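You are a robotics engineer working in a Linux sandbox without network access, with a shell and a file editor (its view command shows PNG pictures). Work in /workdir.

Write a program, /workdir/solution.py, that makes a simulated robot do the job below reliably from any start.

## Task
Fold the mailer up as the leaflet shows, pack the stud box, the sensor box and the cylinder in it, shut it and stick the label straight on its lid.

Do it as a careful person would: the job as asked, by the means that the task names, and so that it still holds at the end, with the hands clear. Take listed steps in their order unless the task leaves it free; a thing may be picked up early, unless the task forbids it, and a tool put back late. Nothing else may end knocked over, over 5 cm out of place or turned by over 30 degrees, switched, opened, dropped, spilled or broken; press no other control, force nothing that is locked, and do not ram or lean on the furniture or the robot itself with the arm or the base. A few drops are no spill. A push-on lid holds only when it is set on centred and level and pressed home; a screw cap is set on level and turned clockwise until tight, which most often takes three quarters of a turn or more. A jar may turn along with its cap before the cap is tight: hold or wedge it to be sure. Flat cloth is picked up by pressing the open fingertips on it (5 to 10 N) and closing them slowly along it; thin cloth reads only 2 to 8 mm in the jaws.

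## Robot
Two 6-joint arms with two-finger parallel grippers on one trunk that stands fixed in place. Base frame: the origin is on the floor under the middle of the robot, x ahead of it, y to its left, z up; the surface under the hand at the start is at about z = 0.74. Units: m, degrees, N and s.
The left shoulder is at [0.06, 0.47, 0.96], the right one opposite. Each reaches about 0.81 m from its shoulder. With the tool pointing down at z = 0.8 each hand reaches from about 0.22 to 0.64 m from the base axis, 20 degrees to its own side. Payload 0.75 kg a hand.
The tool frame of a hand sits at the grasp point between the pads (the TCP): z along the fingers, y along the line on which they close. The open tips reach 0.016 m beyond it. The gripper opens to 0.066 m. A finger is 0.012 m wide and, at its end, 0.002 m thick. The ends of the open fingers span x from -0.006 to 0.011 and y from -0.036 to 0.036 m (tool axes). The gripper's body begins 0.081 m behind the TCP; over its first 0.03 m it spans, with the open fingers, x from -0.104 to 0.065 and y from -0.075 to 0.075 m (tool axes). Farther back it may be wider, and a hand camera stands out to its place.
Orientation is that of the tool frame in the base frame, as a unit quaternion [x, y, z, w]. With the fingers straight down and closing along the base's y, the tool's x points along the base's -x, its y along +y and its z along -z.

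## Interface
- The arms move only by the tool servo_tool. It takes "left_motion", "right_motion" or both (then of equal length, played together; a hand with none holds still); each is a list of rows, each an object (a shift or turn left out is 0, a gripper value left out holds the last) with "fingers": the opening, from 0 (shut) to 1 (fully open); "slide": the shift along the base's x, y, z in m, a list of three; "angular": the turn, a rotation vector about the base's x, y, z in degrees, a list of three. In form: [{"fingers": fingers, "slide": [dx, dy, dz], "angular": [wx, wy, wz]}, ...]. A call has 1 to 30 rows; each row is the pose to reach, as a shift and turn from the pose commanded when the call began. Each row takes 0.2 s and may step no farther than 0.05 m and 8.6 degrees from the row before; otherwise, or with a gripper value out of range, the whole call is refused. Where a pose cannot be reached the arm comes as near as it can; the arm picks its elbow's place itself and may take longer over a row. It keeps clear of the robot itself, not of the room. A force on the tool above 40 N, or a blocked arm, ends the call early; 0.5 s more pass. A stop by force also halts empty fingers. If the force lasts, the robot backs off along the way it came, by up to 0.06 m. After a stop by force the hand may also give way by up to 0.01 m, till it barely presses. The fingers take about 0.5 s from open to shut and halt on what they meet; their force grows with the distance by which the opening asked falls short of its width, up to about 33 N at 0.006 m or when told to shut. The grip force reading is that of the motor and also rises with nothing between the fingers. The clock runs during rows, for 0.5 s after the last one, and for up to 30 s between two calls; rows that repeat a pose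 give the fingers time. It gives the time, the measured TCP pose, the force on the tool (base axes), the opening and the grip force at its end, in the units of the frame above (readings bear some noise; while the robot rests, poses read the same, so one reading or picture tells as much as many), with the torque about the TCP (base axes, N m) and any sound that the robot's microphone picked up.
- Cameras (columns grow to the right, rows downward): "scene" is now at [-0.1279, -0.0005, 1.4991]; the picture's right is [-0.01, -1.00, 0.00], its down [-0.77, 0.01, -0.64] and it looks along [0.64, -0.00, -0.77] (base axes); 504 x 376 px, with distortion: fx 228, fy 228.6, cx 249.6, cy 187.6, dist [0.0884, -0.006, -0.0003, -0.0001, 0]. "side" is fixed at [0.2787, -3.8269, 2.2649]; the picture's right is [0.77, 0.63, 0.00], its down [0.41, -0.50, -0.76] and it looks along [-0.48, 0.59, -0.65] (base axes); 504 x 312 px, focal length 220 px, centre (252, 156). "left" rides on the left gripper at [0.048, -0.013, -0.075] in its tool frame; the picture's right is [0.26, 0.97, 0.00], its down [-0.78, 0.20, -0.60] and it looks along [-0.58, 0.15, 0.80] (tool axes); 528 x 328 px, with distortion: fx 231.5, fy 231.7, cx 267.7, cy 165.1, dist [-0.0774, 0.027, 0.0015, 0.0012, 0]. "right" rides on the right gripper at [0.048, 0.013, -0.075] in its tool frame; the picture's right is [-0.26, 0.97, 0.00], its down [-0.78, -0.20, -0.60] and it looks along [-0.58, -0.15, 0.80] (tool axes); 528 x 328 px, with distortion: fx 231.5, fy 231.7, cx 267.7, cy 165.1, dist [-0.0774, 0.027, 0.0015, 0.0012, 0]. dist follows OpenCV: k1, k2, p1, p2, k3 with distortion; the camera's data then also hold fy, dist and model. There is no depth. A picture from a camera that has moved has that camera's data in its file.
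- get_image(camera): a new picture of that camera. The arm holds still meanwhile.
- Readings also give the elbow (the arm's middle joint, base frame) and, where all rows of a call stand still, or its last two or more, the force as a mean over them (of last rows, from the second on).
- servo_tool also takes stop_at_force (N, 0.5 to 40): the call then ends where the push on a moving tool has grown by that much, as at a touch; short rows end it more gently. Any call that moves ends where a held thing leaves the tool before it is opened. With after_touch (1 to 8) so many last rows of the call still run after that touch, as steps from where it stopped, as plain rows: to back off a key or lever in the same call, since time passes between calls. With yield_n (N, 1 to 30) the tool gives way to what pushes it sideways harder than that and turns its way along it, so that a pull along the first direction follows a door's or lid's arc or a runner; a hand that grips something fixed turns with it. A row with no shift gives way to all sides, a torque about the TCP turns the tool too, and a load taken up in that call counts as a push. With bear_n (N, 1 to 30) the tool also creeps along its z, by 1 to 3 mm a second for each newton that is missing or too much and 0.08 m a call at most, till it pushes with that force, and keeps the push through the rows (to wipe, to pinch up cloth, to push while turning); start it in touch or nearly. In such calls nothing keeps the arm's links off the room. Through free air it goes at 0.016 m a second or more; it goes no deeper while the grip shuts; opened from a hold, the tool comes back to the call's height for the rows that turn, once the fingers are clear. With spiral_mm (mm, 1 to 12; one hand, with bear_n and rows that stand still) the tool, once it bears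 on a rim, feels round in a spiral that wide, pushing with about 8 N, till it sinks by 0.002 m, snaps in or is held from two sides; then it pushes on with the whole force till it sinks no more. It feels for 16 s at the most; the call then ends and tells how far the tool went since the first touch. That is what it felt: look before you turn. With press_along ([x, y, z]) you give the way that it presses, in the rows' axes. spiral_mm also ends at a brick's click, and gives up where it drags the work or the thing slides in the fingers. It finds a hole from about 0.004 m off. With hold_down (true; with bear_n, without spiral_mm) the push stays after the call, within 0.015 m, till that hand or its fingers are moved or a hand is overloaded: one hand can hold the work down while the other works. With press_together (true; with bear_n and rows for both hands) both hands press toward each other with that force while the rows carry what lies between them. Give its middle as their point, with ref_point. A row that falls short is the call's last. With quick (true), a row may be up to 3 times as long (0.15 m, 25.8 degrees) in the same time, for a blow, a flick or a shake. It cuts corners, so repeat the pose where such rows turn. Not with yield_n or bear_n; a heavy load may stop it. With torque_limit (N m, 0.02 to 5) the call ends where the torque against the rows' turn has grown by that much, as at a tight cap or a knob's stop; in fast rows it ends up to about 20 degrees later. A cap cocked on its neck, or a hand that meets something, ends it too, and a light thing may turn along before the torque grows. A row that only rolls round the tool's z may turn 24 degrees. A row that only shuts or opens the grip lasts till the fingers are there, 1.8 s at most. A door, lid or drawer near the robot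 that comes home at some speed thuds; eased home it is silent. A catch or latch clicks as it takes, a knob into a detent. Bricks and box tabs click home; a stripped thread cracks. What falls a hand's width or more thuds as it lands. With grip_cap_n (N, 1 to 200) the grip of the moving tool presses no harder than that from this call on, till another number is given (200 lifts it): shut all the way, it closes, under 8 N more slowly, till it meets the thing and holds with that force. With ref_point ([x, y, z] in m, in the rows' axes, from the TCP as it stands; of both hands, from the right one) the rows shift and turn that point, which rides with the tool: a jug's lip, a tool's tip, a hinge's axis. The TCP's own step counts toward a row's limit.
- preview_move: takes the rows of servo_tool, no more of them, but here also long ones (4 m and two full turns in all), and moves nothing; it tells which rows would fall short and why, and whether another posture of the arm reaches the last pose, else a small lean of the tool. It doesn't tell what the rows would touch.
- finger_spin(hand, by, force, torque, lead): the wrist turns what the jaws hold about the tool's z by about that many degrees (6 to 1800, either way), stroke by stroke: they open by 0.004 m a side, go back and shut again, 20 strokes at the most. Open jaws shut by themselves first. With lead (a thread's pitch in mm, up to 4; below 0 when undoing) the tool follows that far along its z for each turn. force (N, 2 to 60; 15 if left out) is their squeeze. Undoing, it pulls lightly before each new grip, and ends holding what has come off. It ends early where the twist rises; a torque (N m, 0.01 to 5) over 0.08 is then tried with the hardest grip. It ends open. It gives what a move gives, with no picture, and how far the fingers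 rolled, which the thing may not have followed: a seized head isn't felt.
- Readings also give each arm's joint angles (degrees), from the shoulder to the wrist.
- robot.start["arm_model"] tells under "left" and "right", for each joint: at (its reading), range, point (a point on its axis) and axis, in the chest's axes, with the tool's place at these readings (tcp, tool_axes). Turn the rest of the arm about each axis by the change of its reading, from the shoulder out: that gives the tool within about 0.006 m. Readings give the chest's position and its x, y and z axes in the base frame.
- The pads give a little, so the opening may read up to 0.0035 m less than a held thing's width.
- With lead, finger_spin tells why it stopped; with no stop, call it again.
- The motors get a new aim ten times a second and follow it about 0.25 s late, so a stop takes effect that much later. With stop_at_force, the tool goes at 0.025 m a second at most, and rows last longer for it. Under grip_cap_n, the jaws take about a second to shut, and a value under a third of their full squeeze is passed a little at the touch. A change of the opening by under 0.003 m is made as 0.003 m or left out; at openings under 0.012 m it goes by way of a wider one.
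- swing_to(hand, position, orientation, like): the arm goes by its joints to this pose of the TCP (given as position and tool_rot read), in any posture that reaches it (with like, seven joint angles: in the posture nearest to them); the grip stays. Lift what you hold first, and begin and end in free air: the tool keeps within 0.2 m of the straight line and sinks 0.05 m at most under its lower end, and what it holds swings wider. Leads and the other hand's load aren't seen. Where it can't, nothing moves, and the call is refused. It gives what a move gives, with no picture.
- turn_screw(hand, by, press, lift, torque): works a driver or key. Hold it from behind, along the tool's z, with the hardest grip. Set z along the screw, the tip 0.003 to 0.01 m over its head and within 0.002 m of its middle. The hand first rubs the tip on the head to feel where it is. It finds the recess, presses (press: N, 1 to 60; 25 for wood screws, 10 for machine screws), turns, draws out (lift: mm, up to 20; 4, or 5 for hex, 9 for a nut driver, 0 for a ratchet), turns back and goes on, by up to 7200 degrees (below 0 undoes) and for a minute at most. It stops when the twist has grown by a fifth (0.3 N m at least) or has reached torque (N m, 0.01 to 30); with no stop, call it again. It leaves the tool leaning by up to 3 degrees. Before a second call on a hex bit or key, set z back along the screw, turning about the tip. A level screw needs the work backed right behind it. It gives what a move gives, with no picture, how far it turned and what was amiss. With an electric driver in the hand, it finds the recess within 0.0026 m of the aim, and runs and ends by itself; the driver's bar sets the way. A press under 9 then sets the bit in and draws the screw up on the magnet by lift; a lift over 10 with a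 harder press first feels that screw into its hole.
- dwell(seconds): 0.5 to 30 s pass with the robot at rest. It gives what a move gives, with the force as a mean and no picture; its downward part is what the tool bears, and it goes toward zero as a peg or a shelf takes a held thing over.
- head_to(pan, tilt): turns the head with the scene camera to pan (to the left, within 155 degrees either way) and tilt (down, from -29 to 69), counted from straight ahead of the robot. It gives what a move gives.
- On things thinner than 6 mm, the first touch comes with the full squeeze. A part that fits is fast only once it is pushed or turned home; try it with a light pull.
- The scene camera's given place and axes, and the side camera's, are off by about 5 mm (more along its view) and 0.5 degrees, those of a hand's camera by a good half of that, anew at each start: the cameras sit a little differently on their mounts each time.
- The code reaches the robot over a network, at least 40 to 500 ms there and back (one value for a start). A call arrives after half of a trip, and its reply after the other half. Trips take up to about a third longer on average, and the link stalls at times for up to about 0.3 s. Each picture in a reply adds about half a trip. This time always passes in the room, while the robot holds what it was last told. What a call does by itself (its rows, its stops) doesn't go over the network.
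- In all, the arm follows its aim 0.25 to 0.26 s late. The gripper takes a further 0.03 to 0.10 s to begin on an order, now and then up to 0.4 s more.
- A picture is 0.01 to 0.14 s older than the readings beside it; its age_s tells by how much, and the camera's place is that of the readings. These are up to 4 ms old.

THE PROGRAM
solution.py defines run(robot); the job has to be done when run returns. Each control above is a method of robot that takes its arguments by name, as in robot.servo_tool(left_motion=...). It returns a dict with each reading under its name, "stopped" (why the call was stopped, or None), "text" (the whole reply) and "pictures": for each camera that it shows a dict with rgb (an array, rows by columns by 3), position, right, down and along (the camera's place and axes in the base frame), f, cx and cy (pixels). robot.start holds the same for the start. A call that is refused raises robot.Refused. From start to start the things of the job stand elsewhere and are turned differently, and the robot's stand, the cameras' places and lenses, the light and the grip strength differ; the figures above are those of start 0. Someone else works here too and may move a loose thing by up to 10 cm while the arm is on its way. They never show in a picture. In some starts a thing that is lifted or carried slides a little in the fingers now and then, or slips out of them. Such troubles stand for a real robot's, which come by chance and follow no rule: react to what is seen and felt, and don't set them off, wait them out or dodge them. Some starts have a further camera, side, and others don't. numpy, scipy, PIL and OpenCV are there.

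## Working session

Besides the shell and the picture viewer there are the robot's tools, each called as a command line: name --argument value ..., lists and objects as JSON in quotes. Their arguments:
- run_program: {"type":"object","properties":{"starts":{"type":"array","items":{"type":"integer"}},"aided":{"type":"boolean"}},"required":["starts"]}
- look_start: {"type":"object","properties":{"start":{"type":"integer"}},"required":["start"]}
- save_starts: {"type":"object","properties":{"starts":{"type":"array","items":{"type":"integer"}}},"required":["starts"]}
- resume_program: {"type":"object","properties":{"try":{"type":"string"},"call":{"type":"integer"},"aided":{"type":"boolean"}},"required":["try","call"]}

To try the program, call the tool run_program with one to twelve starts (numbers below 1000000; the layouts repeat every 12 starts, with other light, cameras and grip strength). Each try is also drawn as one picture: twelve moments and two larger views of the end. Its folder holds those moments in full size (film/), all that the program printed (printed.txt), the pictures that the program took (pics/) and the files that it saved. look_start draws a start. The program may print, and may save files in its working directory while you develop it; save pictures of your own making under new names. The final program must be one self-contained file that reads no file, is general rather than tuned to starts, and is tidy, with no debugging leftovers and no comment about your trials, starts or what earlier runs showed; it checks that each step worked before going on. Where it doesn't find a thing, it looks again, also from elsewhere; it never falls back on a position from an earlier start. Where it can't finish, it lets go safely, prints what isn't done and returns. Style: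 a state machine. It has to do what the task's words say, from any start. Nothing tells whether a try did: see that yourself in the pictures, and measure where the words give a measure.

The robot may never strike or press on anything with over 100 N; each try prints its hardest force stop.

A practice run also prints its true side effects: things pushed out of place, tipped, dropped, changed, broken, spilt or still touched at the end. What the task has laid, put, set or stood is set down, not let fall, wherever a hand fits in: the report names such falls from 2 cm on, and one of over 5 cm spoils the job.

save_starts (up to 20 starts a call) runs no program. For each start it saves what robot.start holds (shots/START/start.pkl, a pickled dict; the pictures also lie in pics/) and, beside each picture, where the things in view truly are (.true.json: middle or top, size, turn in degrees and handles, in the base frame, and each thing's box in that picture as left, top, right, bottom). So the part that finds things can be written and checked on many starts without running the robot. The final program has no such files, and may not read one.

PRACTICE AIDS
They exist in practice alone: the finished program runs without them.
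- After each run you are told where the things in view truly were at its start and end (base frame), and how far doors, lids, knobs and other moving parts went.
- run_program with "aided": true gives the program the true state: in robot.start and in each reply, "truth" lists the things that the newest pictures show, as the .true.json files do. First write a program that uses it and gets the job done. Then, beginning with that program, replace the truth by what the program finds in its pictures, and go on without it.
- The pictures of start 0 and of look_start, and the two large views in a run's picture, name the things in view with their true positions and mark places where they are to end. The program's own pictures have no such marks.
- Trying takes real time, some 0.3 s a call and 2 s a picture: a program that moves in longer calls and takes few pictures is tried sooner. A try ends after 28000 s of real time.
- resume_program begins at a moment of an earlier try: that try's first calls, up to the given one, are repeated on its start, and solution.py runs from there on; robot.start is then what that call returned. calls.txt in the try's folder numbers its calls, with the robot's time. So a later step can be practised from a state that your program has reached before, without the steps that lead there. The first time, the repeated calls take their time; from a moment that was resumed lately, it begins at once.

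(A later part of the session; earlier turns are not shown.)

```bash
cd /workdir && cat src/10_base.py src/20_arm.py src/25_box.py src/27_bench.py
```

```text
import collections
import contextlib
import copy
import functools
import itertools
import re

import numpy as np
import cv2
from scipy.spatial.transform import Rotation

SIDES = ('left', 'right')
SIGN = {'left': 1, 'right': -1}
MM = 0.001
TABLE = 0.74                                  # height of the bench top
DOWN = np.diag([-1.0, 1.0, -1.0])             # tool axes with the fingers straight down
TIP = np.array([3.3, 0.0, 16.0]) * MM         # middle of the fingertips in the tool frame
FULL_OPENING = 0.066


class Trouble(Exception):
    """A step that cannot be finished."""


def rot(axis, degrees):
    return spin(np.radians(degrees) * np.eye(3)['xyz'.index(axis)])


def spin(vector):
    return cv2.Rodrigues(np.asarray(vector, float))[0]


def unspin(matrix):
    return Rotation.from_matrix(matrix).as_rotvec()


def unit(v):
    v = np.asarray(v, float)
    return v / (np.linalg.norm(v, axis=-1, keepdims=True) + 1e-12)


def wrap(degrees, period=360):
    return (degrees + period / 2) % period - period / 2


def attitude(yaw, lean_x=0.0, lean_y=0.0):
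    """Tool axes: fingers down, turned by yaw, the wrist leaning toward +x and +y (degrees)."""
    return spin(np.radians([-lean_y, lean_x, 0.0])) @ rot('z', yaw) @ DOWN


def pointing(along, camera_side):
    """Tool axes with the fingers along one direction and the hand camera toward another."""
    z = unit(along)
    y = unit(np.cross(z, camera_side))
    return np.array([np.cross(y, z), y, z]).T


def polar(centre, outward, radius, degrees):
    """A point on an upright circle; the angle counts upward from the level direction outward."""
    a = np.radians(degrees)
    return np.asarray(centre, float) + radius * (np.cos(a) * np.r_[outward, 0] + [0, 0, np.sin(a)])


class Place:
    """A frame on the bench top. Its own coordinates are in mm."""

    def __init__(self, x, y, angle, rise=0.0):
        self.x, self.y, self.angle, self.rise = x, y, angle, rise
        self.origin, self.R = np.array([x, y, TABLE + rise]), rot('z', angle)

    def world(self, local):
        return np.asarray(local, float) * MM @ self.R.T + self.origin

    def local(self, world):
        return (np.asarray(world) - self.origin) @ self.R / MM

    def pose(self, point, axes, at=TIP):
        """The TCP pose that puts the tool's point `at` on a local point, with local tool axes."""
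        R = self.R @ axes
        return self.world(point) - R @ at, R

    def shifted(self, dx, dy, turn, dz=0.0):
        return Place(self.x + dx, self.y + dy, self.angle + turn, self.rise + dz)

    def near(self, other, distance, turn):
        return np.hypot(self.x - other.x, self.y - other.y) < distance * MM and abs(self.angle - other.angle) < turn

    def __repr__(self):
        return '(%.4f, %.4f, %.1f)' % (self.x, self.y, self.angle)


# ---------------------------------------------------------------- arms

CAMERA_AT = {'left': np.array([48.0, -13.0, -75.0]) * MM, 'right': np.array([48.0, 13.0, -75.0]) * MM}
CAMERA_AXES = {'left': Rotation.from_matrix([[0.2555, -0.7753, -0.5776], [0.9668, 0.2052, 0.1521],
                                             [0.0, -0.5973, 0.802]]).as_matrix()}
CAMERA_AXES['right'] = np.diag([1, -1, 1]) @ CAMERA_AXES['left'] @ np.diag([-1, 1, 1])
JOINTS = [0, 1, 3, 4, 5, 6]
# Joint behaviour in radians; the terms "per lever" scale with the hand's lever arm about the joint.
STICTION = np.radians([0.18, 0.40, 0.42, 0.17, 0.25, 0.20])
STICTION_PER_LEVER = np.radians([0, 1.4, 0, 0, 0, 0])
SAG_PER_LEVER = np.radians([0, 2.9, 1.1, 1.0, 1.0, 0])
FLEX_PER_LEVER = np.radians([0, 0.2, 1.7, 1.0, 0, 0])
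STIFFNESS = np.array([134.0, 300.0, 400.0, 53.0, 110.0, 15.0])     # N m per radian
REVERSAL = np.radians([0.06, 0.08, 0.10, 0.15, 0.15, 0.2])
NO_CARGO = np.zeros((0, 4))


def hand_spheres(side, opening):
    """Spheres (x, y, z, radius in the tool frame) that cover a hand."""
    fingers = [(x, s * (opening / MM / 2 + y), z, r) for s in (1, -1) for x, y, z, r in
               ((3, 1, 11, 5), (2, 4, 0, 9), (0, 8, -20, 15), (-1, 13, -45, 24), (-4, 13, -66, 24))]
    rail = [(x, y, -90, 20) for x in (-17, 7) for y in (-62, -31, 0, 31, 62)]
    rest = [(44, -13 * SIGN[side], -86, 24), (-52, 0, -118, 32), (-88, 0, -118, 32),
            (0, 0, -125, 42), (0, 0, -165, 42), (0, 0, -205, 45)]
    return np.array(fingers + rail + rest) * MM


class Arm:
    """One arm: its kinematics, its calibration and what it was last told."""

    def __init__(self, start, side):
        model = start['arm_model'][side]
        chest = np.array(start['chest position'])
        self.side = side
        self.zero = np.radians(np.array(model['at'])[JOINTS])
        self.limits = np.radians(np.array(model['range'])[JOINTS])
        self.points = np.array(model['point'])[JOINTS] + chest
        self.axes = unit(np.array(model['axis'])[JOINTS])
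        self.tcp = np.array(model['tcp']) + chest
        self.tool = Rotation.from_matrix(np.array(model['tool_axes']).T).as_matrix()
        self.cal = np.zeros(15)               # joint offsets, camera shift, camera turn, base shift
        self.read(start)
        self.goal = self.q.copy()             # motor angles that are wanted
        self.slack = np.zeros(6)              # -1..1: the side on which each joint's friction is taken up
        self.load = np.zeros(3)               # the force that the fingertips are to bear on the work
        self.cargo = NO_CARGO                 # spheres that cover what the hand holds
        self.sent = self.aim(self.goal)

    def read(self, reply):
        side = self.side
        q = np.radians(np.array(reply[side + '_joint angles'])[JOINTS])
        self.q = self.solve(np.array(reply[side + '_position']),
                            Rotation.from_quat(reply[side + '_tool_rot']).as_matrix(), q, true=False)[0]
        self.width = reply[side + '_grip_width']
        self.force = np.array(reply[side + '_contact_force'])

    def chain(self, q):
        """TCP position, tool axes and Jacobian of the ideal arm."""
        R, t, axes, points = np.eye(3), np.zeros(3), [], []
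        for axis, point, turn in zip(self.axes, self.points, q - self.zero):
            axes.append(R @ axis)
            points.append(R @ point + t)
            step = spin(axis * turn)
            t = t + R @ (point - step @ point)
            R = R @ step
        p, axes = R @ self.tcp + t, np.array(axes)
        return p, R @ self.tool, np.vstack([np.cross(axes, p - np.array(points)).T, axes.T])

    def levers(self, q):
        _, R, J = self.chain(q)
        return -(J[:3] + np.cross(J[3:].T, -0.12 * R[:, 2]).T)[2]

    def pose(self, q=None, cal=None):
        """The true TCP pose at given motor angles (by default, where the arm is)."""
        q = self.q if q is None else q
        cal = self.cal if cal is None else cal
        p, R, _ = self.chain(q + cal[:6] - FLEX_PER_LEVER * self.levers(q))
        return p + cal[12:15], R

    def camera(self, q=None, cal=None):
        cal = self.cal if cal is None else cal
        p, R = self.pose(q, cal)
        return p + R @ (CAMERA_AT[self.side] + cal[6:9]), R @ CAMERA_AXES[self.side] @ spin(cal[9:12])

    def tip(self, at=TIP):
        p, R = self.pose()
        return p + R @ at

    def solve(self, p, R, q, true=True):
        """Motor angles for a pose, and whether the arm can take them."""
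        if true:
            p, q = p - self.cal[12:15], q + self.cal[:6]
        for _ in range(40):
            p0, R0, J = self.chain(q)
            error = np.r_[p - p0, unspin(R @ R0.T)]
            if np.abs(error).max() < 1e-5:
                break
            step = np.linalg.solve(J.T @ J + 1e-6 * np.eye(6), J.T @ error)
            q = q + step * min(1.0, 0.3 / np.abs(step).max())
        if true:
            q = q - self.cal[:6] + FLEX_PER_LEVER * self.levers(q - self.cal[:6])
        inside = np.all(q > self.limits[:, 0] + 0.05) and np.all(q < self.limits[:, 1] - 0.05)
        return q, bool(np.abs(error).max() < 1e-3 and inside and q[2] > np.radians(22))

    def natural(self, p, R):
        """A first guess of the motor angles for a pose: elbow up, forearm rolled as little as it can be."""
        wrist = p - 0.2 * R[:, 2] - self.points[1]
        heading = np.arctan2(wrist[1], wrist[0])
        q = np.array([heading * np.sign(self.axes[0][2]), 0.3, 1.7, 0.0, 0.0, 0.0])
        for _ in range(8):
            at, axes, J = self.chain(q)
            J = J[:3, :3] + np.cross(J[3:, :3].T, -0.2 * axes[:, 2]).T
            q[:3] += np.clip(np.linalg.lstsq(J, wrist + self.points[1] - at + 0.2 * axes[:, 2], rcond=1e-3)[0], -0.4, 0.4)
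        _, axes, J = self.chain(q)
        along, across = J[3:, 3], J[3:, 4]
        forward = along * np.sign(along @ axes[:, 2])
        bend = np.cross(forward, R[:, 2])
        q[3] = np.arctan2(np.cross(across, bend) @ along, across @ bend)
        q[4] = np.arctan2(np.linalg.norm(bend), forward @ R[:, 2])
        _, axes, J = self.chain(q)
        q[5] = np.arctan2(np.cross(axes[:, 0], R[:, 0]) @ J[3:, 5], axes[:, 0] @ R[:, 0])
        return q

    def reach(self, p, R):
        """Motor angles for a pose, in the natural posture; None if it is out of reach."""
        q, fine = self.solve(p, R, self.natural(p, R))
        return q if fine else None

    def spheres(self, postures, opening):
        """For each posture the middles of the spheres that cover hand and forearm; and their radii."""
        R, t, joints = np.eye(3)[None], np.zeros((1, 3)), []
        for axis, point, turn in zip(self.axes, self.points, (np.atleast_2d(postures) + self.cal[:6] - self.zero).T):
            joints.append(R @ point + t)
            step = Rotation.from_rotvec(np.outer(turn, axis)).as_matrix()
            t, R = t + np.einsum('nij,nj->ni', R * np.ones_like(step), point - step @ point), R @ step
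        hand = np.vstack([hand_spheres(self.side, opening), self.cargo])
        forearm = joints[4][:, None] + np.linspace(0.2, 1, 5)[:, None] * (joints[2] - joints[4])[:, None]
        middles = (R @ self.tcp + t)[:, None] + hand[:, :3] @ (R @ self.tool).transpose(0, 2, 1)
        return np.concatenate([middles, forearm], 1), np.r_[hand[:, 3], [0.04] * 5]

    def aim(self, q):
        """The pose to command so that the joints come to q against sag, friction and the load."""
        levers = self.levers(q)
        _, R, J = self.chain(q)
        bend = (J[:3] + np.cross(J[3:].T, R @ TIP).T).T @ self.load / STIFFNESS
        friction = self.slack * (STICTION + STICTION_PER_LEVER * np.abs(levers))
        return self.chain(q - SAG_PER_LEVER * levers + friction + bend)[:2]

    def advance(self, q, load):
        """Takes q as the next goal and gives the pose to command for it."""
        self.slack = np.clip(self.slack + (q - self.goal) / REVERSAL, -1, 1)
        self.goal, self.load = q, load
        return self.aim(q)

    def rebase(self):
        """In free air: takes the measured angles as the ones that the present command leads to."""
        self.goal, self.load = self.q.copy(), np.zeros(3)
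        self.sent = self.aim(self.q)

    def miss(self):
        """How far the fingertips are from their goal, as a vector."""
        p, R = self.pose(self.goal)
        return self.tip() - p - R @ TIP


class Hands:
    """Moves both arms along paths of true TCP poses."""

    def __init__(self, robot):
        self.robot = robot
        self.arms = {side: Arm(robot.start, side) for side in SIDES}
        self.reply = robot.start
        self.clicks = self.stops = 0

    def __getitem__(self, side):
        return self.arms[side]

    def take(self, reply):
        self.reply = reply
        self.clicks += sum(line.count('click') for line in reply['text'].split('\n') if line.startswith('heard'))
        for arm in self.arms.values():
            arm.read(reply)

    def trace(self, paths, speed):
        """Motor angles, one set a row, along straight lines through each hand's poses; and the rows of each leg."""
        plans, counts = {side: [self.arms[side].goal] for side in paths}, []
        last = {side: self.arms[side].pose(self.arms[side].goal) for side in paths}
        for poses in zip(*paths.values()):
            legs = {side: (last[side][0] + last[side][1] @ TIP, p + R @ TIP, unspin(R @ last[side][1].T))
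                    for side, (p, R) in zip(paths, poses)}
            counts.append(1 + int(max(max(np.linalg.norm(b - a) / (0.2 * speed), np.degrees(np.linalg.norm(turn)) / 5.5)
                                      for a, b, turn in legs.values())))
            for side, (a, b, turn) in legs.items():
                for f in np.arange(1, counts[-1] + 1) / counts[-1]:
                    R = spin(turn * f) @ last[side][1]
                    q, fine = self.arms[side].solve(a + (b - a) * f - R @ TIP, R, plans[side][-1])
                    if not fine:
                        raise Trouble('the %s hand cannot reach %s' % (side, np.round(b, 3)))
                    plans[side].append(q)
            last = dict(zip(paths, poses))
        return {side: plan[1:] for side, plan in plans.items()}, counts

    def play(self, plans, fingers=None, loads=None, **options):
        """Moves through motor angles. For each hand, fingers and loads give a value, or values in turn."""
        fingers, loads = fingers or {}, loads or {}
        count = max(map(len, plans.values()))
        aims = [{} for _ in range(count)]
        for side, plan in plans.items():
            arm = self.arms[side]
            marks = np.vstack([arm.load, loads.get(side, arm.load)])
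            widths = np.atleast_1d(fingers.get(side, np.nan))
            for i, aim in enumerate(aims):
                force = np.array([np.interp((i + 1) / count, np.linspace(0, 1, len(marks)), m) for m in marks.T])
                aim[side] = (*arm.advance(plan[-(-(i + 1) * len(plan) // count) - 1], force), widths[min(i, len(widths) - 1)])
        aims.append(aims[-1])
        self.stops = 0
        while aims:
            aims = aims[self.send(aims, **options):]

    def send(self, aims, carrying=False, stride=0.045, **options):
        """Sends as many aims (pose and opening, by hand) as fit into one call. Gives the number that are done."""
        first = last = {side: self.arms[side].sent for side in aims[0]}
        call, source = {side + '_motion': [] for side in first}, []
        for i, aim in enumerate(aims):
            ways = {s: (aim[s][0] - last[s][0], unspin(aim[s][1] @ last[s][1].T)) for s in aim}
            parts = 1 + min(29, int(max(max(np.linalg.norm(shift) / stride, np.linalg.norm(turn) / 0.14)
                                        for shift, turn in ways.values())))
            if len(source) + parts > 30:
                break
            for side, (shift, turn) in ways.items():
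                for f in np.arange(1, parts + 1) / parts:
                    row = {'slide': (last[side][0] + f * shift - first[side][0]).tolist(),
                           'angular': np.degrees(unspin(spin(f * turn) @ last[side][1] @ first[side][1].T)).tolist()}
                    if np.isfinite(aim[side][2]):
                        row['fingers'] = float(np.clip(aim[side][2] / FULL_OPENING, 0, 1))
                    call[side + '_motion'].append(row)
                self.arms[side].sent = aim[side][:2]
            source, last = source + [i] * parts, aim
        self.take(self.robot.servo_tool(**call, **options))
        stopped = self.reply['stopped'] or 'out of reach' * ('approached as far' in self.reply['text'])
        if not stopped:
            return source[-1] + 1
        goals = {side: self.arms[side].goal for side in first}
        for side in first:
            self.arms[side].slack[:] = 0
            self.arms[side].rebase()
        row = re.search(r'row (\d+)', stopped)
        jolted = any(side + ' hand' in stopped for side in SIDES if side not in first)
        self.stops += 1
        if row and self.stops < 5 and (jolted or 'left the tool' in stopped and not carrying):
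            for side in first:
                self.arms[side].goal = goals[side]
            return min(source[min(int(row[1]), len(source)) - 1], len(aims) - 1)
        raise Trouble('a move was cut short (%s)' % stopped)

    def settle(self, sides, within=1.2 * MM, tries=3):
        """In free air: corrects the arms till their fingertips are on their goals."""
        goals = {side: self.arms[side].goal for side in sides}
        for attempt in range(tries + 1):
            off = {side: [goals[side]] for side in sides if np.linalg.norm(self.arms[side].miss()) > within}
            for side in sides:
                self.arms[side].rebase()
            if not off or attempt == tries:
                break
            self.play(off)

    def allows(self, side, postures):
        """Whether the robot would let an arm go through these postures."""
        arm = self.arms[side]
        aims = [arm.aim(q) for q in [*np.linspace(arm.goal, postures[0], 7)[1:-1], *postures]]
        rows = [{'slide': (p - arm.sent[0]).tolist(), 'angular': np.degrees(unspin(R @ arm.sent[1].T)).tolist()} for p, R in aims]
        return 'fall short' not in self.robot.preview_move(**{side + '_motion': rows})['text']

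    def dwell(self, seconds):
        self.take(self.robot.dwell(seconds=seconds))


# ---------------------------------------------------------------- the mailer

def mirrored(half):
    return list(half) + [(x, -y) for x, y in half[::-1]]


def panel_table():
    """For each panel: its parent, a point on its crease, the crease's axis, and its outline on the flat blank."""
    panels = {'floor': (None, (0, 0), (0, 0), mirrored([(-56.5, 98.2), (56.5, 98.2)])),
              'front': ('floor', (-56.5, 0), (0, 1), mirrored([(-56.5, 95), (-119.5, 95)])),
              'back': ('floor', (56.5, 0), (0, -1), mirrored([(56.5, 95), (119.5, 95)])),
              'lid': ('back', (119.5, 0), (0, -1), mirrored([(119.5, 87), (229.5, 87)])),
              'flap': ('lid', (229.5, 0), (0, -1), mirrored([(229.5, 83), (270, 83), (283, 77), (288.7, 64)]))}
    ear = [(60, 95), (60, 147.5), (103, 147.5), (117, 122), (117, 95)]
    for side, s in SIGN.items():
        for name, parent, outline in (
                ('outer', 'floor', [(-58, 98.2), (-58, 161.3), (58, 161.3), (58, 98.2)]),
                ('top', side + ' outer', [(-55, 161.3), (-55, 168.1), (55, 168.1), (55, 161.3)]),
                ('inner', side + ' top', [(-54.5, 168.1), (-52.5, 230), (52.5, 230), (54.5, 168.1)]),
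                ('front ear', 'front', [(-x, y) for x, y in ear]),
                ('back ear', 'back', ear),
                ('wing', 'lid', [(121, 87), (127, 103.5), (136.5, 117.5), (150, 130.5), (169, 141), (204.5, 141),
                                 (223.5, 87)])):
            panels[side + ' ' + name] = (parent, (0, s * outline[0][1]), (s, 0), [(x, s * y) for x, y in outline])
    return panels


PANELS = panel_table()
CARD = 3.0                                    # thickness of the card in mm; the creases lie in its middle


def panel_frames(folds):
    """For each panel the turn and shift that take its points on the flat blank to where they are folded to."""
    frames = {'floor': (np.eye(3), np.zeros(3))}
    for name, (parent, point, axis, _) in PANELS.items():
        if parent:
            R, t = frames[parent]
            turn, point = spin(np.radians(folds.get(name, 0.0)) * np.r_[axis, 0]), np.r_[point, CARD / 2]
            frames[name] = (R @ turn, R @ (point - turn @ point) + t)
    return frames


def on_panel(name, folds, x, y, lift=0.0):
    """Where a point of the flat blank is once folded; lift counts from the middle of the card to its upper face."""
    R, t = panel_frames(folds)[name]
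    return R @ [x, y, CARD / 2 + lift] + t


# ---------------------------------------------------------------- what stands on the bench, and ways round it

ITEMS = {'stud box': (85, 50, 18), 'sensor box': (95, 40, 16), 'cylinder': (80, 32, 16)}     # sizes in mm
LABEL = (76, 100)                             # along and across the feeder
FEEDER_HEIGHT = 75
FEEDER = ((-14.3, 103.7), (-60, 60), (-FEEDER_HEIGHT, 0))     # its extent from the middle of the label that it offers
SURROUNDINGS = {'deck': ((-300, 160), (-900, 900), (0, 185)), 'bench': ((-300, 1200), (-900, 900), (-300, 0)),
                'left base': ((0, 180), (380, 560), (0, 170)), 'right base': ((0, 180), (-560, -380), (0, 170)),
                'wall': ((0, 1200), (635, 900), (0, 900)), 'leaflet': ((675, 1200), (-500, 150), (0, 280)),
                'clutter': ((370, 1200), (-900, -505), (0, 60))}


class Thing:
    def __init__(self, place=None):
        self.place = place


def block(place, extent, R=np.eye(3), t=np.zeros(3)):
    """The middle, axes and half sizes of a block, from its extent in a frame on a thing."""
    low, high = np.array(extent, float).T
    return place.world(R @ (low + high) / 2 + t), place.R @ R, (high - low) / 2 * MM


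class Bench:
    """Where the things are believed to be."""

    def __init__(self):
        self.mailer, self.label = Thing(), Thing()
        self.items = {name: Thing() for name in ITEMS}
        self.feeder = None
        self.folds = {name: 0.0 for name in PANELS}
        self.locked = set()                   # folds that cannot change any more

    def blocks(self, without=()):
        blocks = {name: block(Place(0, 0, 0), extent) for name, extent in SURROUNDINGS.items()}
        if self.feeder:
            blocks['feeder'] = block(self.feeder, FEEDER)
        if self.label.place:
            blocks['label'] = block(self.label.place, ((-38, 38), (-50, 50), (-1, 1)))
        for name, (length, width, height) in ITEMS.items():
            if self.items[name].place:
                blocks[name] = block(self.items[name].place, ((-length / 2, length / 2), (-width / 2, width / 2), (0, height)))
        if self.mailer.place:
            for name, frame in panel_frames(self.folds).items():
                outline = np.array(PANELS[name][3])
                blocks[name] = block(self.mailer.place, [*zip(outline.min(0), outline.max(0)), (0, CARD)], *frame)
        return {name: b for name, b in blocks.items() if name not in without}


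def gaps(middles, radii, blocks):
    """The gaps between spheres and blocks, with the blocks along the last axis."""
    centres, axes, halves = map(np.array, zip(*blocks.values()))
    beyond = np.abs(np.einsum('...bi,bij->...bj', middles[..., None, :] - centres, axes)) - halves
    return np.linalg.norm(np.maximum(beyond, 0), axis=-1) + np.minimum(beyond.max(-1), 0) - radii[:, None]


class Router:
    """Finds ways for one arm through free air."""

    def __init__(self, hands, side, blocks, opening):
        self.arm, self.blocks, self.opening = hands[side], blocks, opening
        other = hands['left' if side == 'right' else 'right']
        self.other = other.spheres(other.q, other.width)

    def room(self, postures):
        """For each posture the least gap to each block, and last to the other arm."""
        middles, radii = self.arm.spheres(postures, self.opening)
        apart = np.linalg.norm(middles[:, :, None] - self.other[0][0], axis=-1) - radii[:, None] - self.other[1]
        return np.c_[gaps(middles, radii, self.blocks).min(1), apart.min((1, 2)) - 5 * MM]

    @staticmethod
    def leg(a, b):
        n = int(max(np.abs(b - a) / np.radians([3.5, 3.5, 5, 7, 7, 8]))) + 1
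        return a + (b - a) * (np.arange(1, n + 1) / n)[:, None]

    def detours(self, q):
        """Postures near q with the hand drawn back, raised or moved to its own side."""
        p, R = self.arm.pose(q)
        found = [q]
        for back, up, out in itertools.product((0, 0.06), (0, 0.06, 0.14), (0, 0.07, 0.15)):
            if back or up or out:
                via, fine = self.arm.solve(p - back * R[:, 2] + [0, out * SIGN[self.arm.side], up], R, q)
                found += [via] * fine
        return found

    def route(self, start, goal, margin=20 * MM):
        """Rows of motor angles from one posture to another; near the ends, what room they have will do."""
        ends = self.room([start, goal])
        anchors = self.arm.spheres([start, goal], self.opening)[0]

        def free(a, b):
            rows = np.vstack([self.leg(a, (a + b) / 2), self.leg((a + b) / 2, b)])
            away = np.linalg.norm(self.arm.spheres(rows, self.opening)[0][:, None] - anchors, axis=-1).max(-1)
            need = np.minimum((ends + 0.12 * away[..., None]).min(1) - 3 * MM, margin)
            return bool(np.all(self.room(rows) >= need))

        if free(start, goal):
            return list(self.leg(start, goal))
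        firsts = [q for q in self.detours(start) if free(start, q)]
        lasts = [q for q in self.detours(goal) if free(q, goal)]
        rest = self.arm.reach(*rest_pose(self.arm.side))
        ways = [(start, a, b, goal) for a in firsts for b in lasts] + [(start, a, rest, b, goal) for a in firsts for b in lasts]
        for way in sorted(ways, key=lambda w: np.abs(np.diff(w, axis=0) * [2, 2, 2, 1, 1, 0.5]).max(1).sum()):
            if all(free(a, b) for a, b in zip(way[1:-2], way[2:-1])):
                return [q for a, b in zip(way, way[1:]) if a is not b for q in self.leg(a, b)]
        raise Trouble('the %s hand finds no free way' % self.arm.side)


def rest_pose(side):
    R = attitude(-20 * SIGN[side])
    return np.array([0.27, 0.43 * SIGN[side], 0.98]) - R @ TIP, R
```

```bash
cd /workdir && cat src/30_view.py src/33_shape.py src/45_eyes.py src/40_survey.py
```

```text
# ---------------------------------------------------------------- pictures

BENCH_COLOUR = np.array([0.92, 1.0, 1.12])    # red, green and blue of the bench top in a balanced picture
DECK_EDGE = (0.140, 0.90)                     # x and z of the edge that hides the near bench from the scene camera
FINGER_HULL = np.array([(-2, 0, 16), (8.5, 0, 16), (-17, 1, -40), (-20, 5, -62), (10, 0, -62), (10, 32, -62), (12, 33, -42),
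                        (26, 3, -44), (26, 25, -44), (26, 27, -56)])
TINTS = {'card': (0.14, 0.40), 'plain': (0.015, 0.13), 'orange': (0.1, 1.0)}


class View:
    """A picture, and where the arms were when it was taken."""

    def __init__(self, picture, arms, name, balance=1.0):
        self.name, self.arm = name, arms.get(name)
        self.lens = (picture['f'], picture.get('fy', picture['f']), picture['cx'], picture['cy'])
        self.dist = np.array(picture.get('dist', np.zeros(5)), float)
        if self.arm:
            self.q, self.camera = self.arm.q.copy(), self.arm.camera()
        else:
            axes = np.array([picture['right'], picture['down'], picture['along']]).T
            self.given = self.camera = np.array(picture['position']), Rotation.from_matrix(axes).as_matrix()
        self.rgb = cv2.GaussianBlur(np.asarray(picture['rgb'], np.float32), (0, 0), 0.6) * np.float32(balance)
        self.gray = self.rgb.mean(2)
        self.tint = (self.rgb[..., 0] - self.rgb[..., 2]) / (3 * self.gray + 12)
        self.clear = self.unhidden(arms)

    def unhidden(self, arms):
        """Marks the pixels whose rays pass clear of both arms and of the robot's deck."""
        (c, R), (fx, fy, cx, cy), size = self.camera, self.lens, self.gray.shape[::-1]
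        uv = np.stack(np.meshgrid(np.arange(1.5, size[0], 4), np.arange(1.5, size[1], 4)), -1)
        flat = cv2.undistortPoints(uv.reshape(-1, 1, 2), np.array([[fx, 0, cx], [0, fy, cy], [0, 0, 1]]), self.dist)[:, 0]
        rays = unit(np.c_[flat, np.ones(len(flat))]) @ R.T
        clear = (c[0] + rays[:, 0] * (DECK_EDGE[1] - c[2]) / rays[:, 2] > DECK_EDGE[0]) | bool(self.arm)
        for arm in arms.values():
            if arm is not self.arm:
                (middles,), radii = arm.spheres(arm.q, arm.width)
                along = rays @ (middles - c).T
                clear &= ((along < 0) | (((middles - c) ** 2).sum(1) - along ** 2 > (radii + 4 * MM) ** 2)).all(1)
        mask = cv2.resize(clear.reshape(uv.shape[:2]).astype(np.uint8), size, interpolation=cv2.INTER_NEAREST)
        if self.arm:
            p, axes = self.arm.pose(self.q)
            for sign in (1, -1):
                finger = p + (FINGER_HULL * MM + [0, self.arm.width / 2, 0]) * [1, sign, 1] @ axes.T
                cv2.fillConvexPoly(mask, cv2.convexHull(np.round(self.project(finger)).astype(np.int32)), 0)
        return cv2.erode(mask, np.ones((5, 5))).astype(np.float32)

    def bench_balance(self):
        """The colour gains that give the bench top its known colour."""
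        x, y = np.meshgrid(np.arange(0.2, 0.62, 0.01), np.arange(-0.45, 0.6, 0.01))
        uv = self.project(np.stack([x, y, np.full_like(x, TABLE)], -1))
        rgb = self.sample(self.rgb, uv)[self.sample(self.clear, uv) > 0.9] + 1
        warmth = rgb[:, 0] / rgb[:, 2]
        bench = np.median(rgb[warmth < np.percentile(warmth, 10) * 1.25], axis=0)
        return BENCH_COLOUR * bench[1] / bench

    def without(self, blocks):
        """The same view, with whatever these blocks cover counted as hidden."""
        view = copy.copy(self)
        view.clear = self.clear.copy()
        for middle, axes, half in blocks:
            corners = middle + (np.array(list(itertools.product((-1, 1), repeat=3))) * (half + 3 * MM)) @ axes.T
            if np.all(unit(corners - self.camera[0]) @ self.camera[1][:, 2] > 0.3):
                cv2.fillConvexPoly(view.clear, cv2.convexHull(np.round(self.project(corners)).astype(np.int32)), 0)
        return view

    def colour(self, name):
        """From +1 where a pixel has a kind of colour to -1 where it has another; 0 where it is hidden or too dark."""
        if name == 'white':
            shade = np.log(self.gray + 8)
            return np.clip((shade - cv2.blur(shade, (25, 25)) - 0.1) / 0.15, -1, 1) * self.clear
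        low, high = TINTS[name]
        redness = self.rgb @ np.float32([1, -2, 1]) / (3 * self.gray + 12) - 0.06 if name == 'orange' else 1
        inside = np.clip(np.minimum(np.minimum(self.tint - low, high - self.tint), redness) / 0.03, -1, 1)
        if name == 'plain':
            inside = cv2.morphologyEx(inside, cv2.MORPH_OPEN, np.ones((3, 3)))
        return inside * np.clip((self.gray - (30 if name == 'plain' else 16) * (self.tint > -0.02)) / 12, 0, 1) * self.clear

    def project(self, points, camera=None):
        c, R = camera or self.camera
        X = (np.asarray(points) - c) @ R
        z = np.maximum(X[..., 2], 1e-3)
        x, y = X[..., 0] / z, X[..., 1] / z
        k1, k2, p1, p2, _ = self.dist
        r2 = np.minimum(x * x + y * y, 4.0)
        g = 1 + k1 * r2 + k2 * r2 * r2
        fx, fy, cx, cy = self.lens
        return np.stack([fx * (x * g + 2 * p1 * x * y + p2 * (r2 + 2 * x * x)) + cx,
                         fy * (y * g + p1 * (r2 + 2 * y * y) + 2 * p2 * x * y) + cy], -1)

    def sample(self, image, uv):
        """The values of an image at rows of pixels; 0 outside it."""
        uv = np.clip(uv, -9, 9999).astype(np.float32).reshape(-1, uv.shape[-2], 2)
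        return cv2.remap(image, uv, None, cv2.INTER_LINEAR)

    def normals(self, points, tangents, outward, camera=None):
        """Pixels of edge points and the edge's normals there, pointing outward."""
        uv = self.project(points, camera)
        t = unit(self.project(points + tangents * MM, camera) - uv)
        n = np.stack([t[:, 1], -t[:, 0]], -1)
        return uv, n * np.sign(((self.project(points + outward * MM, camera) - uv) * n).sum(1))[:, None]


def nudged(camera, change):
    """A camera's pose after a shift and a turn."""
    return camera[0] + change[:3], spin(change[3:]) @ camera[1]


def robust_step(J, r, scale, prior):
    """The step x that best makes J x = r, with outliers beyond scale, and its information matrix."""
    x = np.zeros(J.shape[1])
    for _ in range(6):
        w = 1 / (1 + ((r - J @ x) / scale) ** 2)
        A = J.T @ (J * w[:, None])
        x = np.linalg.solve(A + prior, J.T @ (w * r))
    return x, A


# ---------------------------------------------------------------- shapes in pictures

class Shape:
    """Flat convex plates of one colour. They are posed by frames: a turn and a shift for each plate."""

    def __init__(self, colour, outlines, thickness, step, keep=lambda x, y: True):
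        self.colour, self.half = colour, thickness / 2 * MM
        self.bounds = np.zeros((len(outlines), max(map(len, outlines)), 3))
        rows = []
        for plate, outline in enumerate(outlines):
            corners = np.array(outline, float)
            for k, (a, b) in enumerate(zip(corners, np.roll(corners, -1, 0))):
                along = unit(b - a)
                out = np.array([along[1], -along[0]])
                out *= np.sign(out @ (a - corners.mean(0)))
                self.bounds[plate, k] = (*out, -out @ a * MM)
                n = round(np.linalg.norm(b - a) / step)
                rows += [(plate, *p * MM, 0, *along, 0, *out, 0) for p in np.linspace(a, b, 2 * n + 1)[1::2] if keep(*p)]
        rows = np.array(rows)
        self.plates, self.points, self.tangents, self.outward = rows[:, 0].astype(int), rows[:, 1:4], rows[:, 4:7], rows[:, 7:]

    def rim(self, frames, view, camera):
        """The edges that a view shows: their plates, points on those, ways along and across, and which lie on the outline."""
        (R, t), c = frames, camera[0]
        turns = R[self.plates]
        points, along, outward = (np.einsum('nij,nj->ni', turns, v) for v in (self.points, self.tangents, self.outward))
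        rays = points + t[self.plates] - c
        across = unit(np.cross(along, rays))
        across *= np.where((across * outward).sum(1) < 0, -1, 1)[:, None]
        face = self.half * np.sign((across * turns[:, :, 2]).sum(1))[:, None]
        reach = np.linalg.norm(rays, axis=1)
        probes = (rays + face * turns[:, :, 2] + across * (2 * reach / view.lens[0])[:, None]) @ R
        eyes = np.einsum('pij,pi->pj', R, c - t)[:, None]
        s = -eyes[..., 2] / (probes[..., 2] + 1e-12)
        hits = (eyes + s[..., None] * probes)[..., :2] @ self.bounds[:, :, :2].transpose(0, 2, 1) + self.bounds[:, None, :, 2]
        behind = np.where((hits <= 0).all(2) & (s > 0), (s - 1) * reach, np.inf)
        gap, backing = behind.min(0), behind.argmin(0)
        height, slant = (np.abs((R[backing, :, 2] * v).sum(1)) for v in (rays + c - t[backing], turns[:, :, 2]))
        seen = np.isinf(gap) | (gap > -5 * MM - 4 * reach / view.lens[0]) & ((slant < 0.9) | (height > 8 * MM))
        seen &= (rays @ camera[1][:, 2] > 0.03) & (np.abs((along * rays).sum(1)) < 0.95 * reach)
        return self.plates[seen], (self.points + face * [0, 0, 1])[seen], along[seen], across[seen], np.isinf(gap[seen])

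    @staticmethod
    def placed(frames, plates, points):
        return np.einsum('nij,nj->ni', frames[0][plates], points) + frames[1][plates]

    def match(self, frames, view, colour, camera=None):
        """How well a view bears out the edges: the colour has to end at the outline, and the shade to change at the rest."""
        camera = camera or view.camera
        plates, points, along, across, outline = self.rim(frames, view, camera)
        if not len(plates):
            return 0.0
        points = self.placed(frames, plates, points)
        uv, n = view.normals(points, along, across, camera)
        pixel = np.linalg.norm(points - camera[0], axis=1) / view.lens[0]
        line = uv[:, None] + (np.maximum(3 * MM / pixel, 1.2)[:, None] * [-2.5, -1, 1, 2.5])[..., None] * n[:, None]
        kind, shade = view.sample(colour, line), np.log(view.sample(view.gray, line) + 8)
        known = view.sample(view.clear, line).min(1)
        edge = np.where(outline, kind @ [0.25, 0.25, -0.25, -0.25] - 0.25,
                        np.minimum(np.abs(shade[:, 1] - shade[:, 2]) / 0.2, 1) * 0.5 * (kind.min(1) > 0) - 0.2)
        return float(known @ (edge + 0.5 * np.minimum(kind[:, 0], 0)))

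    def edges(self, frames, view, camera, colour, radius):
        """Seeks the edges within a radius (m). Gives plates, points, pixels, normals, offsets and weights of those found."""
        plates, points, along, across, outline = self.rim(frames, view, camera)
        if not len(plates):
            return plates, points, np.zeros((0, 2)), np.zeros((0, 2)), np.zeros(0), np.zeros(0)
        world = self.placed(frames, plates, points)
        uv, n = view.normals(world, along, across, camera)
        pixel = np.linalg.norm(world - camera[0], axis=1) / view.lens[0]
        limit = np.clip(radius / pixel, 1.5, 20)
        s = np.arange(-np.ceil(limit.max()) - 2, np.ceil(limit.max()) + 2.1, 0.5)
        line = uv[:, None] + s[None, :, None] * n[:, None]
        kind, clear, rgb = (view.sample(image, line) for image in (colour, view.clear, view.rgb))
        slope = np.linalg.norm(rgb[:, 5:-3] - rgb[:, 3:-5], axis=2)
        fits = np.where(outline[:, None], kind[:, 8:] < 0.1, (kind[:, 8:] > 0) & (slope > 0.08 * rgb[:, 4:-4].mean(2)))
        fits &= (kind[:, :-8] > 0.1) & (clear[:, 8:] > 0.9) & (np.abs(s[4:-4]) <= limit[:, None])
        score = slope * fits * np.exp(-0.5 * (s[4:-4] / limit[:, None]) ** 2)
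        peak = np.clip(score.argmax(1), 1, score.shape[1] - 2)
        a, b, c = (slope[np.arange(len(peak)), peak + k] for k in (-1, 0, 1))
        offset = s[4:-4][peak] + 0.25 * np.clip((c - a) / np.maximum(2 * b - a - c, 1e-3), -2, 2)
        weight = np.where(outline, 1, 0.5) / np.hypot(0.4, 1.0 * MM / pixel)
        found = score.max(1) > 1.5
        return [v[found] for v in (plates, points, uv, n, offset, weight)]

    def fit(self, pose, mean, spread, views, radii, start=None, play=None):
        """The values, near mean, for which the frames pose(values) best fit the edges in the views.

        Each camera may shift and turn by its play. Also gives the cameras' changes and the information matrix."""
        count, colours = len(mean), [view.colour(self.colour) for view in views]
        spread = np.r_[spread, np.ravel([play or CAMERA_PLAY[view.name] for view in views])]
        mean = np.r_[mean, np.zeros(6 * len(views))]
        x = mean.copy()
        x[:count] = x[:count] if start is None else start
        for radius in radii:
            frames, J, r = pose(x[:count]), [], []
            others = [pose(x[:count] + 1e-3 * step) for step in np.diag(spread[:count])]
            for k, (view, colour) in enumerate(zip(views, colours)):
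                own = slice(count + 6 * k, count + 6 * k + 6)
                camera = nudged(view.camera, x[own])
                plates, points, uv, n, offset, weight = self.edges(frames, view, camera, colour, radius * MM)
                moves = [view.project(self.placed(f, plates, points), camera) for f in others]
                moves += [view.project(self.placed(frames, plates, points), nudged(view.camera, x[own] + 1e-3 * step))
                          for step in np.diag(spread[own])]
                rows = np.zeros((len(uv), len(x)))
                rows[:, np.r_[:count, own]] = (((np.array(moves) - uv) * n).sum(2) * weight * 1e3).T
                J.append(rows / SAMPLE_NOISE)
                r.append(offset * weight / SAMPLE_NOISE)
            J, r, z = np.vstack(J), np.concatenate(r), (x - mean) / spread
            z, information = robust_step(J, r + J @ z, max(1.0, radius / 4) / SAMPLE_NOISE, np.eye(len(x)))
            x = mean + z * spread
        return x[:count], x[count:].reshape(-1, 6), information / np.outer(spread, spread)

    def seek(self, pose, place, views, reach, step, turns):
        """Tries the frames pose(place) at all shifts within reach (mm along x and y) and at several turns.

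        Gives the share of the outline that fits at the best place, and that place."""
        xs, ys = (np.arange(-(r // step), r // step + 1) * step * MM for r in reach)
        shifts = np.stack(np.meshgrid(xs, ys, [0.0]), -1).reshape(-1, 1, 3)
        scores, shown = np.zeros((2, len(turns), len(shifts)))
        for view in views:
            size = 2 * int(4 * MM * view.lens[0] / np.linalg.norm(place.origin - view.camera[0])) + 1
            colour = cv2.morphologyEx(view.colour(self.colour), cv2.MORPH_CLOSE, np.ones((size, size)))
            for i, turn in enumerate(turns):
                frames = pose(place.shifted(0, 0, turn))
                plates, points, _, across, outline = self.rim(frames, view, view.camera)
                pick = np.flatnonzero(outline)[::1 + outline.sum() // 60]
                points, across = self.placed(frames, plates[pick], points[pick]), across[pick] * 1.3 * step * MM
                if len(pick):
                    inner, outer = (view.project(shifts + points + d * across) for d in (-1, 1))
                    clear, inner, outer = view.sample(view.clear, outer), view.sample(colour, inner), view.sample(colour, outer)
                    scores[i] += (np.minimum(inner, -outer) * clear).mean(1)
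                    shown[i] += clear.mean(1)
        scores /= shown + 0.2
        i, k = np.unravel_index(scores.argmax(), scores.shape)
        return scores[i, k], place.shifted(*shifts[k, 0, :2], turns[i])

    def refine(self, pose, place, views, radii, rise=0.0):
        """The place, near a given one, at which the frames pose(place) fit the views best."""
        change = self.fit(lambda x: pose(place.shifted(*x)), np.zeros(4), [0.01, 0.01, 5, rise + 1e-5], views, radii)[0]
        return place.shifted(*change)


def rectangle(length, width):
    return mirrored([(-length / 2, width / 2), (length / 2, width / 2)])


class Cuboid(Shape):
    """A block that stands on the bench; with no height, a sheet."""

    def __init__(self, colour, length, width, height):
        faces = [(np.eye(3), [0, 0, height], length, width)]
        for s in (1, -1) if height else ():
            faces += [(rot('y', 90), [s * length / 2, 0, height / 2], height, width),
                      (rot('x', 90), [0, s * width / 2, height / 2], length, height)]
        super().__init__(colour, [rectangle(*face[2:]) for face in faces], 0, 6)
        self.turns, self.middles = (np.array([face[k] for face in faces]) for k in (0, 1))

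    def at(self, place):
        return place.R @ self.turns, place.world(self.middles)


def mailer_frames(place, folds):
    R, t = map(np.array, zip(*panel_frames(folds).values()))
    return place.R @ R, place.world(t + R[:, :, 2] * CARD / 2)


SAMPLE_NOISE = 2.5                            # edge points err together, so each counts for less
CAMERA_PLAY = {name: [shift * MM] * 3 + [np.radians(turn)] * 3
               for name, shift, turn in (('scene', 1.5, 0.1), ('left', 1.5, 0.4), ('right', 1.5, 0.4))}
MAILER = Shape('card', [panel[3] for panel in PANELS.values()], CARD, 8,
               lambda x, y: not (abs(y) > 229 and 15 < abs(x) < 45 or x < -119 and abs(y) < 13))
ITEM_SHAPES = {name: Cuboid('orange' if name == 'sensor box' else 'plain', *size) for name, size in ITEMS.items()}
LABEL_SHAPE = Cuboid('white', *LABEL, 0)


# ---------------------------------------------------------------- keeping track of the things

class Eyes:
    """Takes pictures and brings the bench's beliefs up to date."""

    def __init__(self, hands, bench):
        self.hands, self.bench = hands, bench
        self.balances, self.scene_error = {}, np.zeros(6)

    def shoot(self, name):
        picture = self.hands.robot.get_image(camera=name)['pictures'][name]
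        if name not in self.balances:
            self.balances[name] = View(picture, self.hands.arms, name).bench_balance()
        view = View(picture, self.hands.arms, name, self.balances[name])
        if name == 'scene':
            view.camera = nudged(view.given, self.scene_error)
        return view

    def posed(self, place):
        return mailer_frames(place, self.bench.folds)

    def find_blank(self, views):
        """Seeks the mailer all over the bench. Gives its place, or None."""
        share, place = MAILER.seek(self.posed, Place(0.36, 0.08, 0), views, (180, 240), 8, np.arange(-72, 73, 4))
        return MAILER.refine(self.posed, place, views, (10, 6, 4, 3)) if share > 0.35 else None

    def calibrate(self, views):
        """Finds the errors of the arms and cameras from many views of the mailer at rest."""
        arms, place = self.hands.arms, self.bench.mailer.place
        mounts = {side: fit_mount([view for view in views if view.name == side]) for side in SIDES}
        for rough in (True, False):
            sightings = []
            for view in views:
                (c, R), weights, match = fit_camera(view, self.posed(place), rough)
                sightings += [(view, (place.local(c), place.R.T @ R), weights)] * (match > 25)
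            if min(sum(view.name == side for view, _, _ in sightings) for side in SIDES) < 3:
                raise Trouble('the hand cameras do not see the mailer')
            cals, self.scene_error, place = fit_errors(arms, self.scene_error, sightings, place, mounts)
            for side in SIDES:
                arms[side].cal = cals[side].copy()
            for view in views:
                view.camera = view.arm.camera(view.q) if view.arm else nudged(view.given, self.scene_error)
        self.bench.mailer.place = place

    def see_mailer(self, changed):
        """Finds the mailer's place and folds; `changed` gives the former angles of folds that should just have changed."""
        bench, views = self.bench, [self.shoot(name) for name in ('scene', *SIDES)]
        colours = [view.colour('card') for view in views]

        def match(place, folds):
            frames = mailer_frames(place, folds)
            return sum(MAILER.match(frames, view, colour) for view, colour in zip(views, colours))

        guesses, before, hoped = [], {**bench.folds, **changed}, dict(bench.folds)
        for folds in (hoped, before) if hoped != before else (hoped,):
            pose = functools.partial(mailer_frames, folds=folds)
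            found = MAILER.seek(pose, bench.mailer.place, views[:1], (120, 120), 6, np.arange(-40, 41, 4))[1]
            for place, trust in ((bench.mailer.place, 12), (found, 0)):
                place = MAILER.refine(pose, place, views, (8, 5, 3))
                guesses.append((match(place, folds) + trust, place, folds))
        _, place, folds = max(guesses, key=lambda guess: guess[0])

        def doubt(name, angle):
            return min(abs(angle - hoped[name]), abs(angle - before[name]) + 8) / 12

        for steps in (np.arange(-45, 46, 5), np.arange(-18, 19, 3)):
            for name in [name for name in PANELS if name in changed and 'top' not in name]:
                tried = [{**folds, name: folds[name] + step} for step in steps]
                if name == 'back':
                    tried += [{**option, 'lid': folds['lid'] - step} for option, step in zip(tried, steps)]
                folds = max(tried, key=lambda option: match(place, option) - doubt(name, option[name]))
        loose = [name for name in PANELS if name in changed or abs(folds[name]) > 4 and name not in bench.locked]

        def unpack(x):
            return place.shifted(*x[:3]), {**folds, **dict(zip(loose, x[3:]))}

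        x = MAILER.fit(lambda x: mailer_frames(*unpack(x)), [0, 0, 0] + [folds[name] for name in loose],
                       [0.005, 0.005, 3] + [8 if name in changed else 3 for name in loose], views, (7, 4, 3, 2))[0]
        place, folds = unpack(x)
        if match(place, folds) < 25:
            raise Trouble('the mailer is not to be seen')
        bench.mailer.place = place
        bench.folds.update(folds)

    def find_item(self, name, views, around=None):
        """Seeks an item near a place, or all over the bench. Gives its place, or None."""
        shape, others = ITEM_SHAPES[name], self.bench.blocks(without=[name, 'bench', 'deck', *PANELS])
        views = [view.without(others.values()) for view in views]
        if not around:
            around = shape.seek(shape.at, Place(0.42, 0.26, 0), views, (216, 344), 8, np.arange(-90, 90, 15))[1]
        share, place, view = max(((*shape.seek(shape.at, around, [view], (24, 24), 4, np.arange(-24, 25, 6)), view)
                                  for view in views), key=lambda found: found[0])
        return shape.refine(shape.at, place, [view], (6, 4, 2, 2)) if share > 0.3 else None

    def find_held(self, name, side, grip):
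        """How far (mm) an item has slid along itself and upward in a hand; `grip` is its own pose in the tool frame."""
        shape, view = ITEM_SHAPES[name], self.shoot(side)
        p, R = view.arm.pose()

        def frames(x):
            axes = R @ grip[1] @ rot('y', x[2])
            return axes @ shape.turns, p + R @ (grip[0] + grip[1] @ [x[0], x[3], x[1]] * MM) + shape.middles * MM @ axes.T

        colour = cv2.morphologyEx(view.colour(shape.colour), cv2.MORPH_CLOSE, np.ones((31, 31)))
        rough = max(itertools.product(range(-16, 17, 4), (-8, -4, 0), [0], [0]),
                    key=lambda x: shape.match(frames(x), view, colour) - 0.2 * np.hypot(*x[:2]))
        return shape.fit(frames, np.array(rough, float), [5, 3, 3, 1], [view], (5, 3, 2), play=[1e-4] * 6)[0][:2]

    def find_label(self, views, around=Place(0.42, -0.30, 0, FEEDER_HEIGHT * MM), reach=200, rise=0.0):
        """Seeks the label at the height of a place and within reach of it. Gives its place, or None."""
        views = [view.without([self.bench.blocks()['leaflet']]) for view in views] if reach > 30 else views
        share, place = LABEL_SHAPE.seek(LABEL_SHAPE.at, around, views, (reach, reach), 4, np.linspace(-1, 1, 25) * min(reach, 60))
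        return LABEL_SHAPE.refine(LABEL_SHAPE.at, place, views, (6, 4, 2, 2), rise) if share > 0.3 else None


def survey_poses(side, place):
    """Poses from which a hand camera sees much of the flat blank, with the wrist held in different ways."""
    s = SIGN[side]
    middle = Place(np.clip(place.x, 0.30, 0.36), s * max(s * place.y, -0.05), 0)
    return [middle.pose([x, s * y, z], attitude(s * yaw, 0, s * lean)) for x, y, z, yaw, lean in
            ((0, 150, 125, -90, 0), (90, 110, 105, -135, 5), (10, 110, 85, -85, 30), (0, 60, 60, -60, 15),
             (-30, 70, 80, -5, 30))]


def overview_poses(side):
    """Poses from which a hand camera looks over its half of the bench."""
    s = SIGN[side]
    return [Place(0, 0, 0).pose([380, s * y, 240], attitude(-90 * s, 0, s * lean)) for y, lean in ((260, 8), (400, 4), (520, -10))]
```

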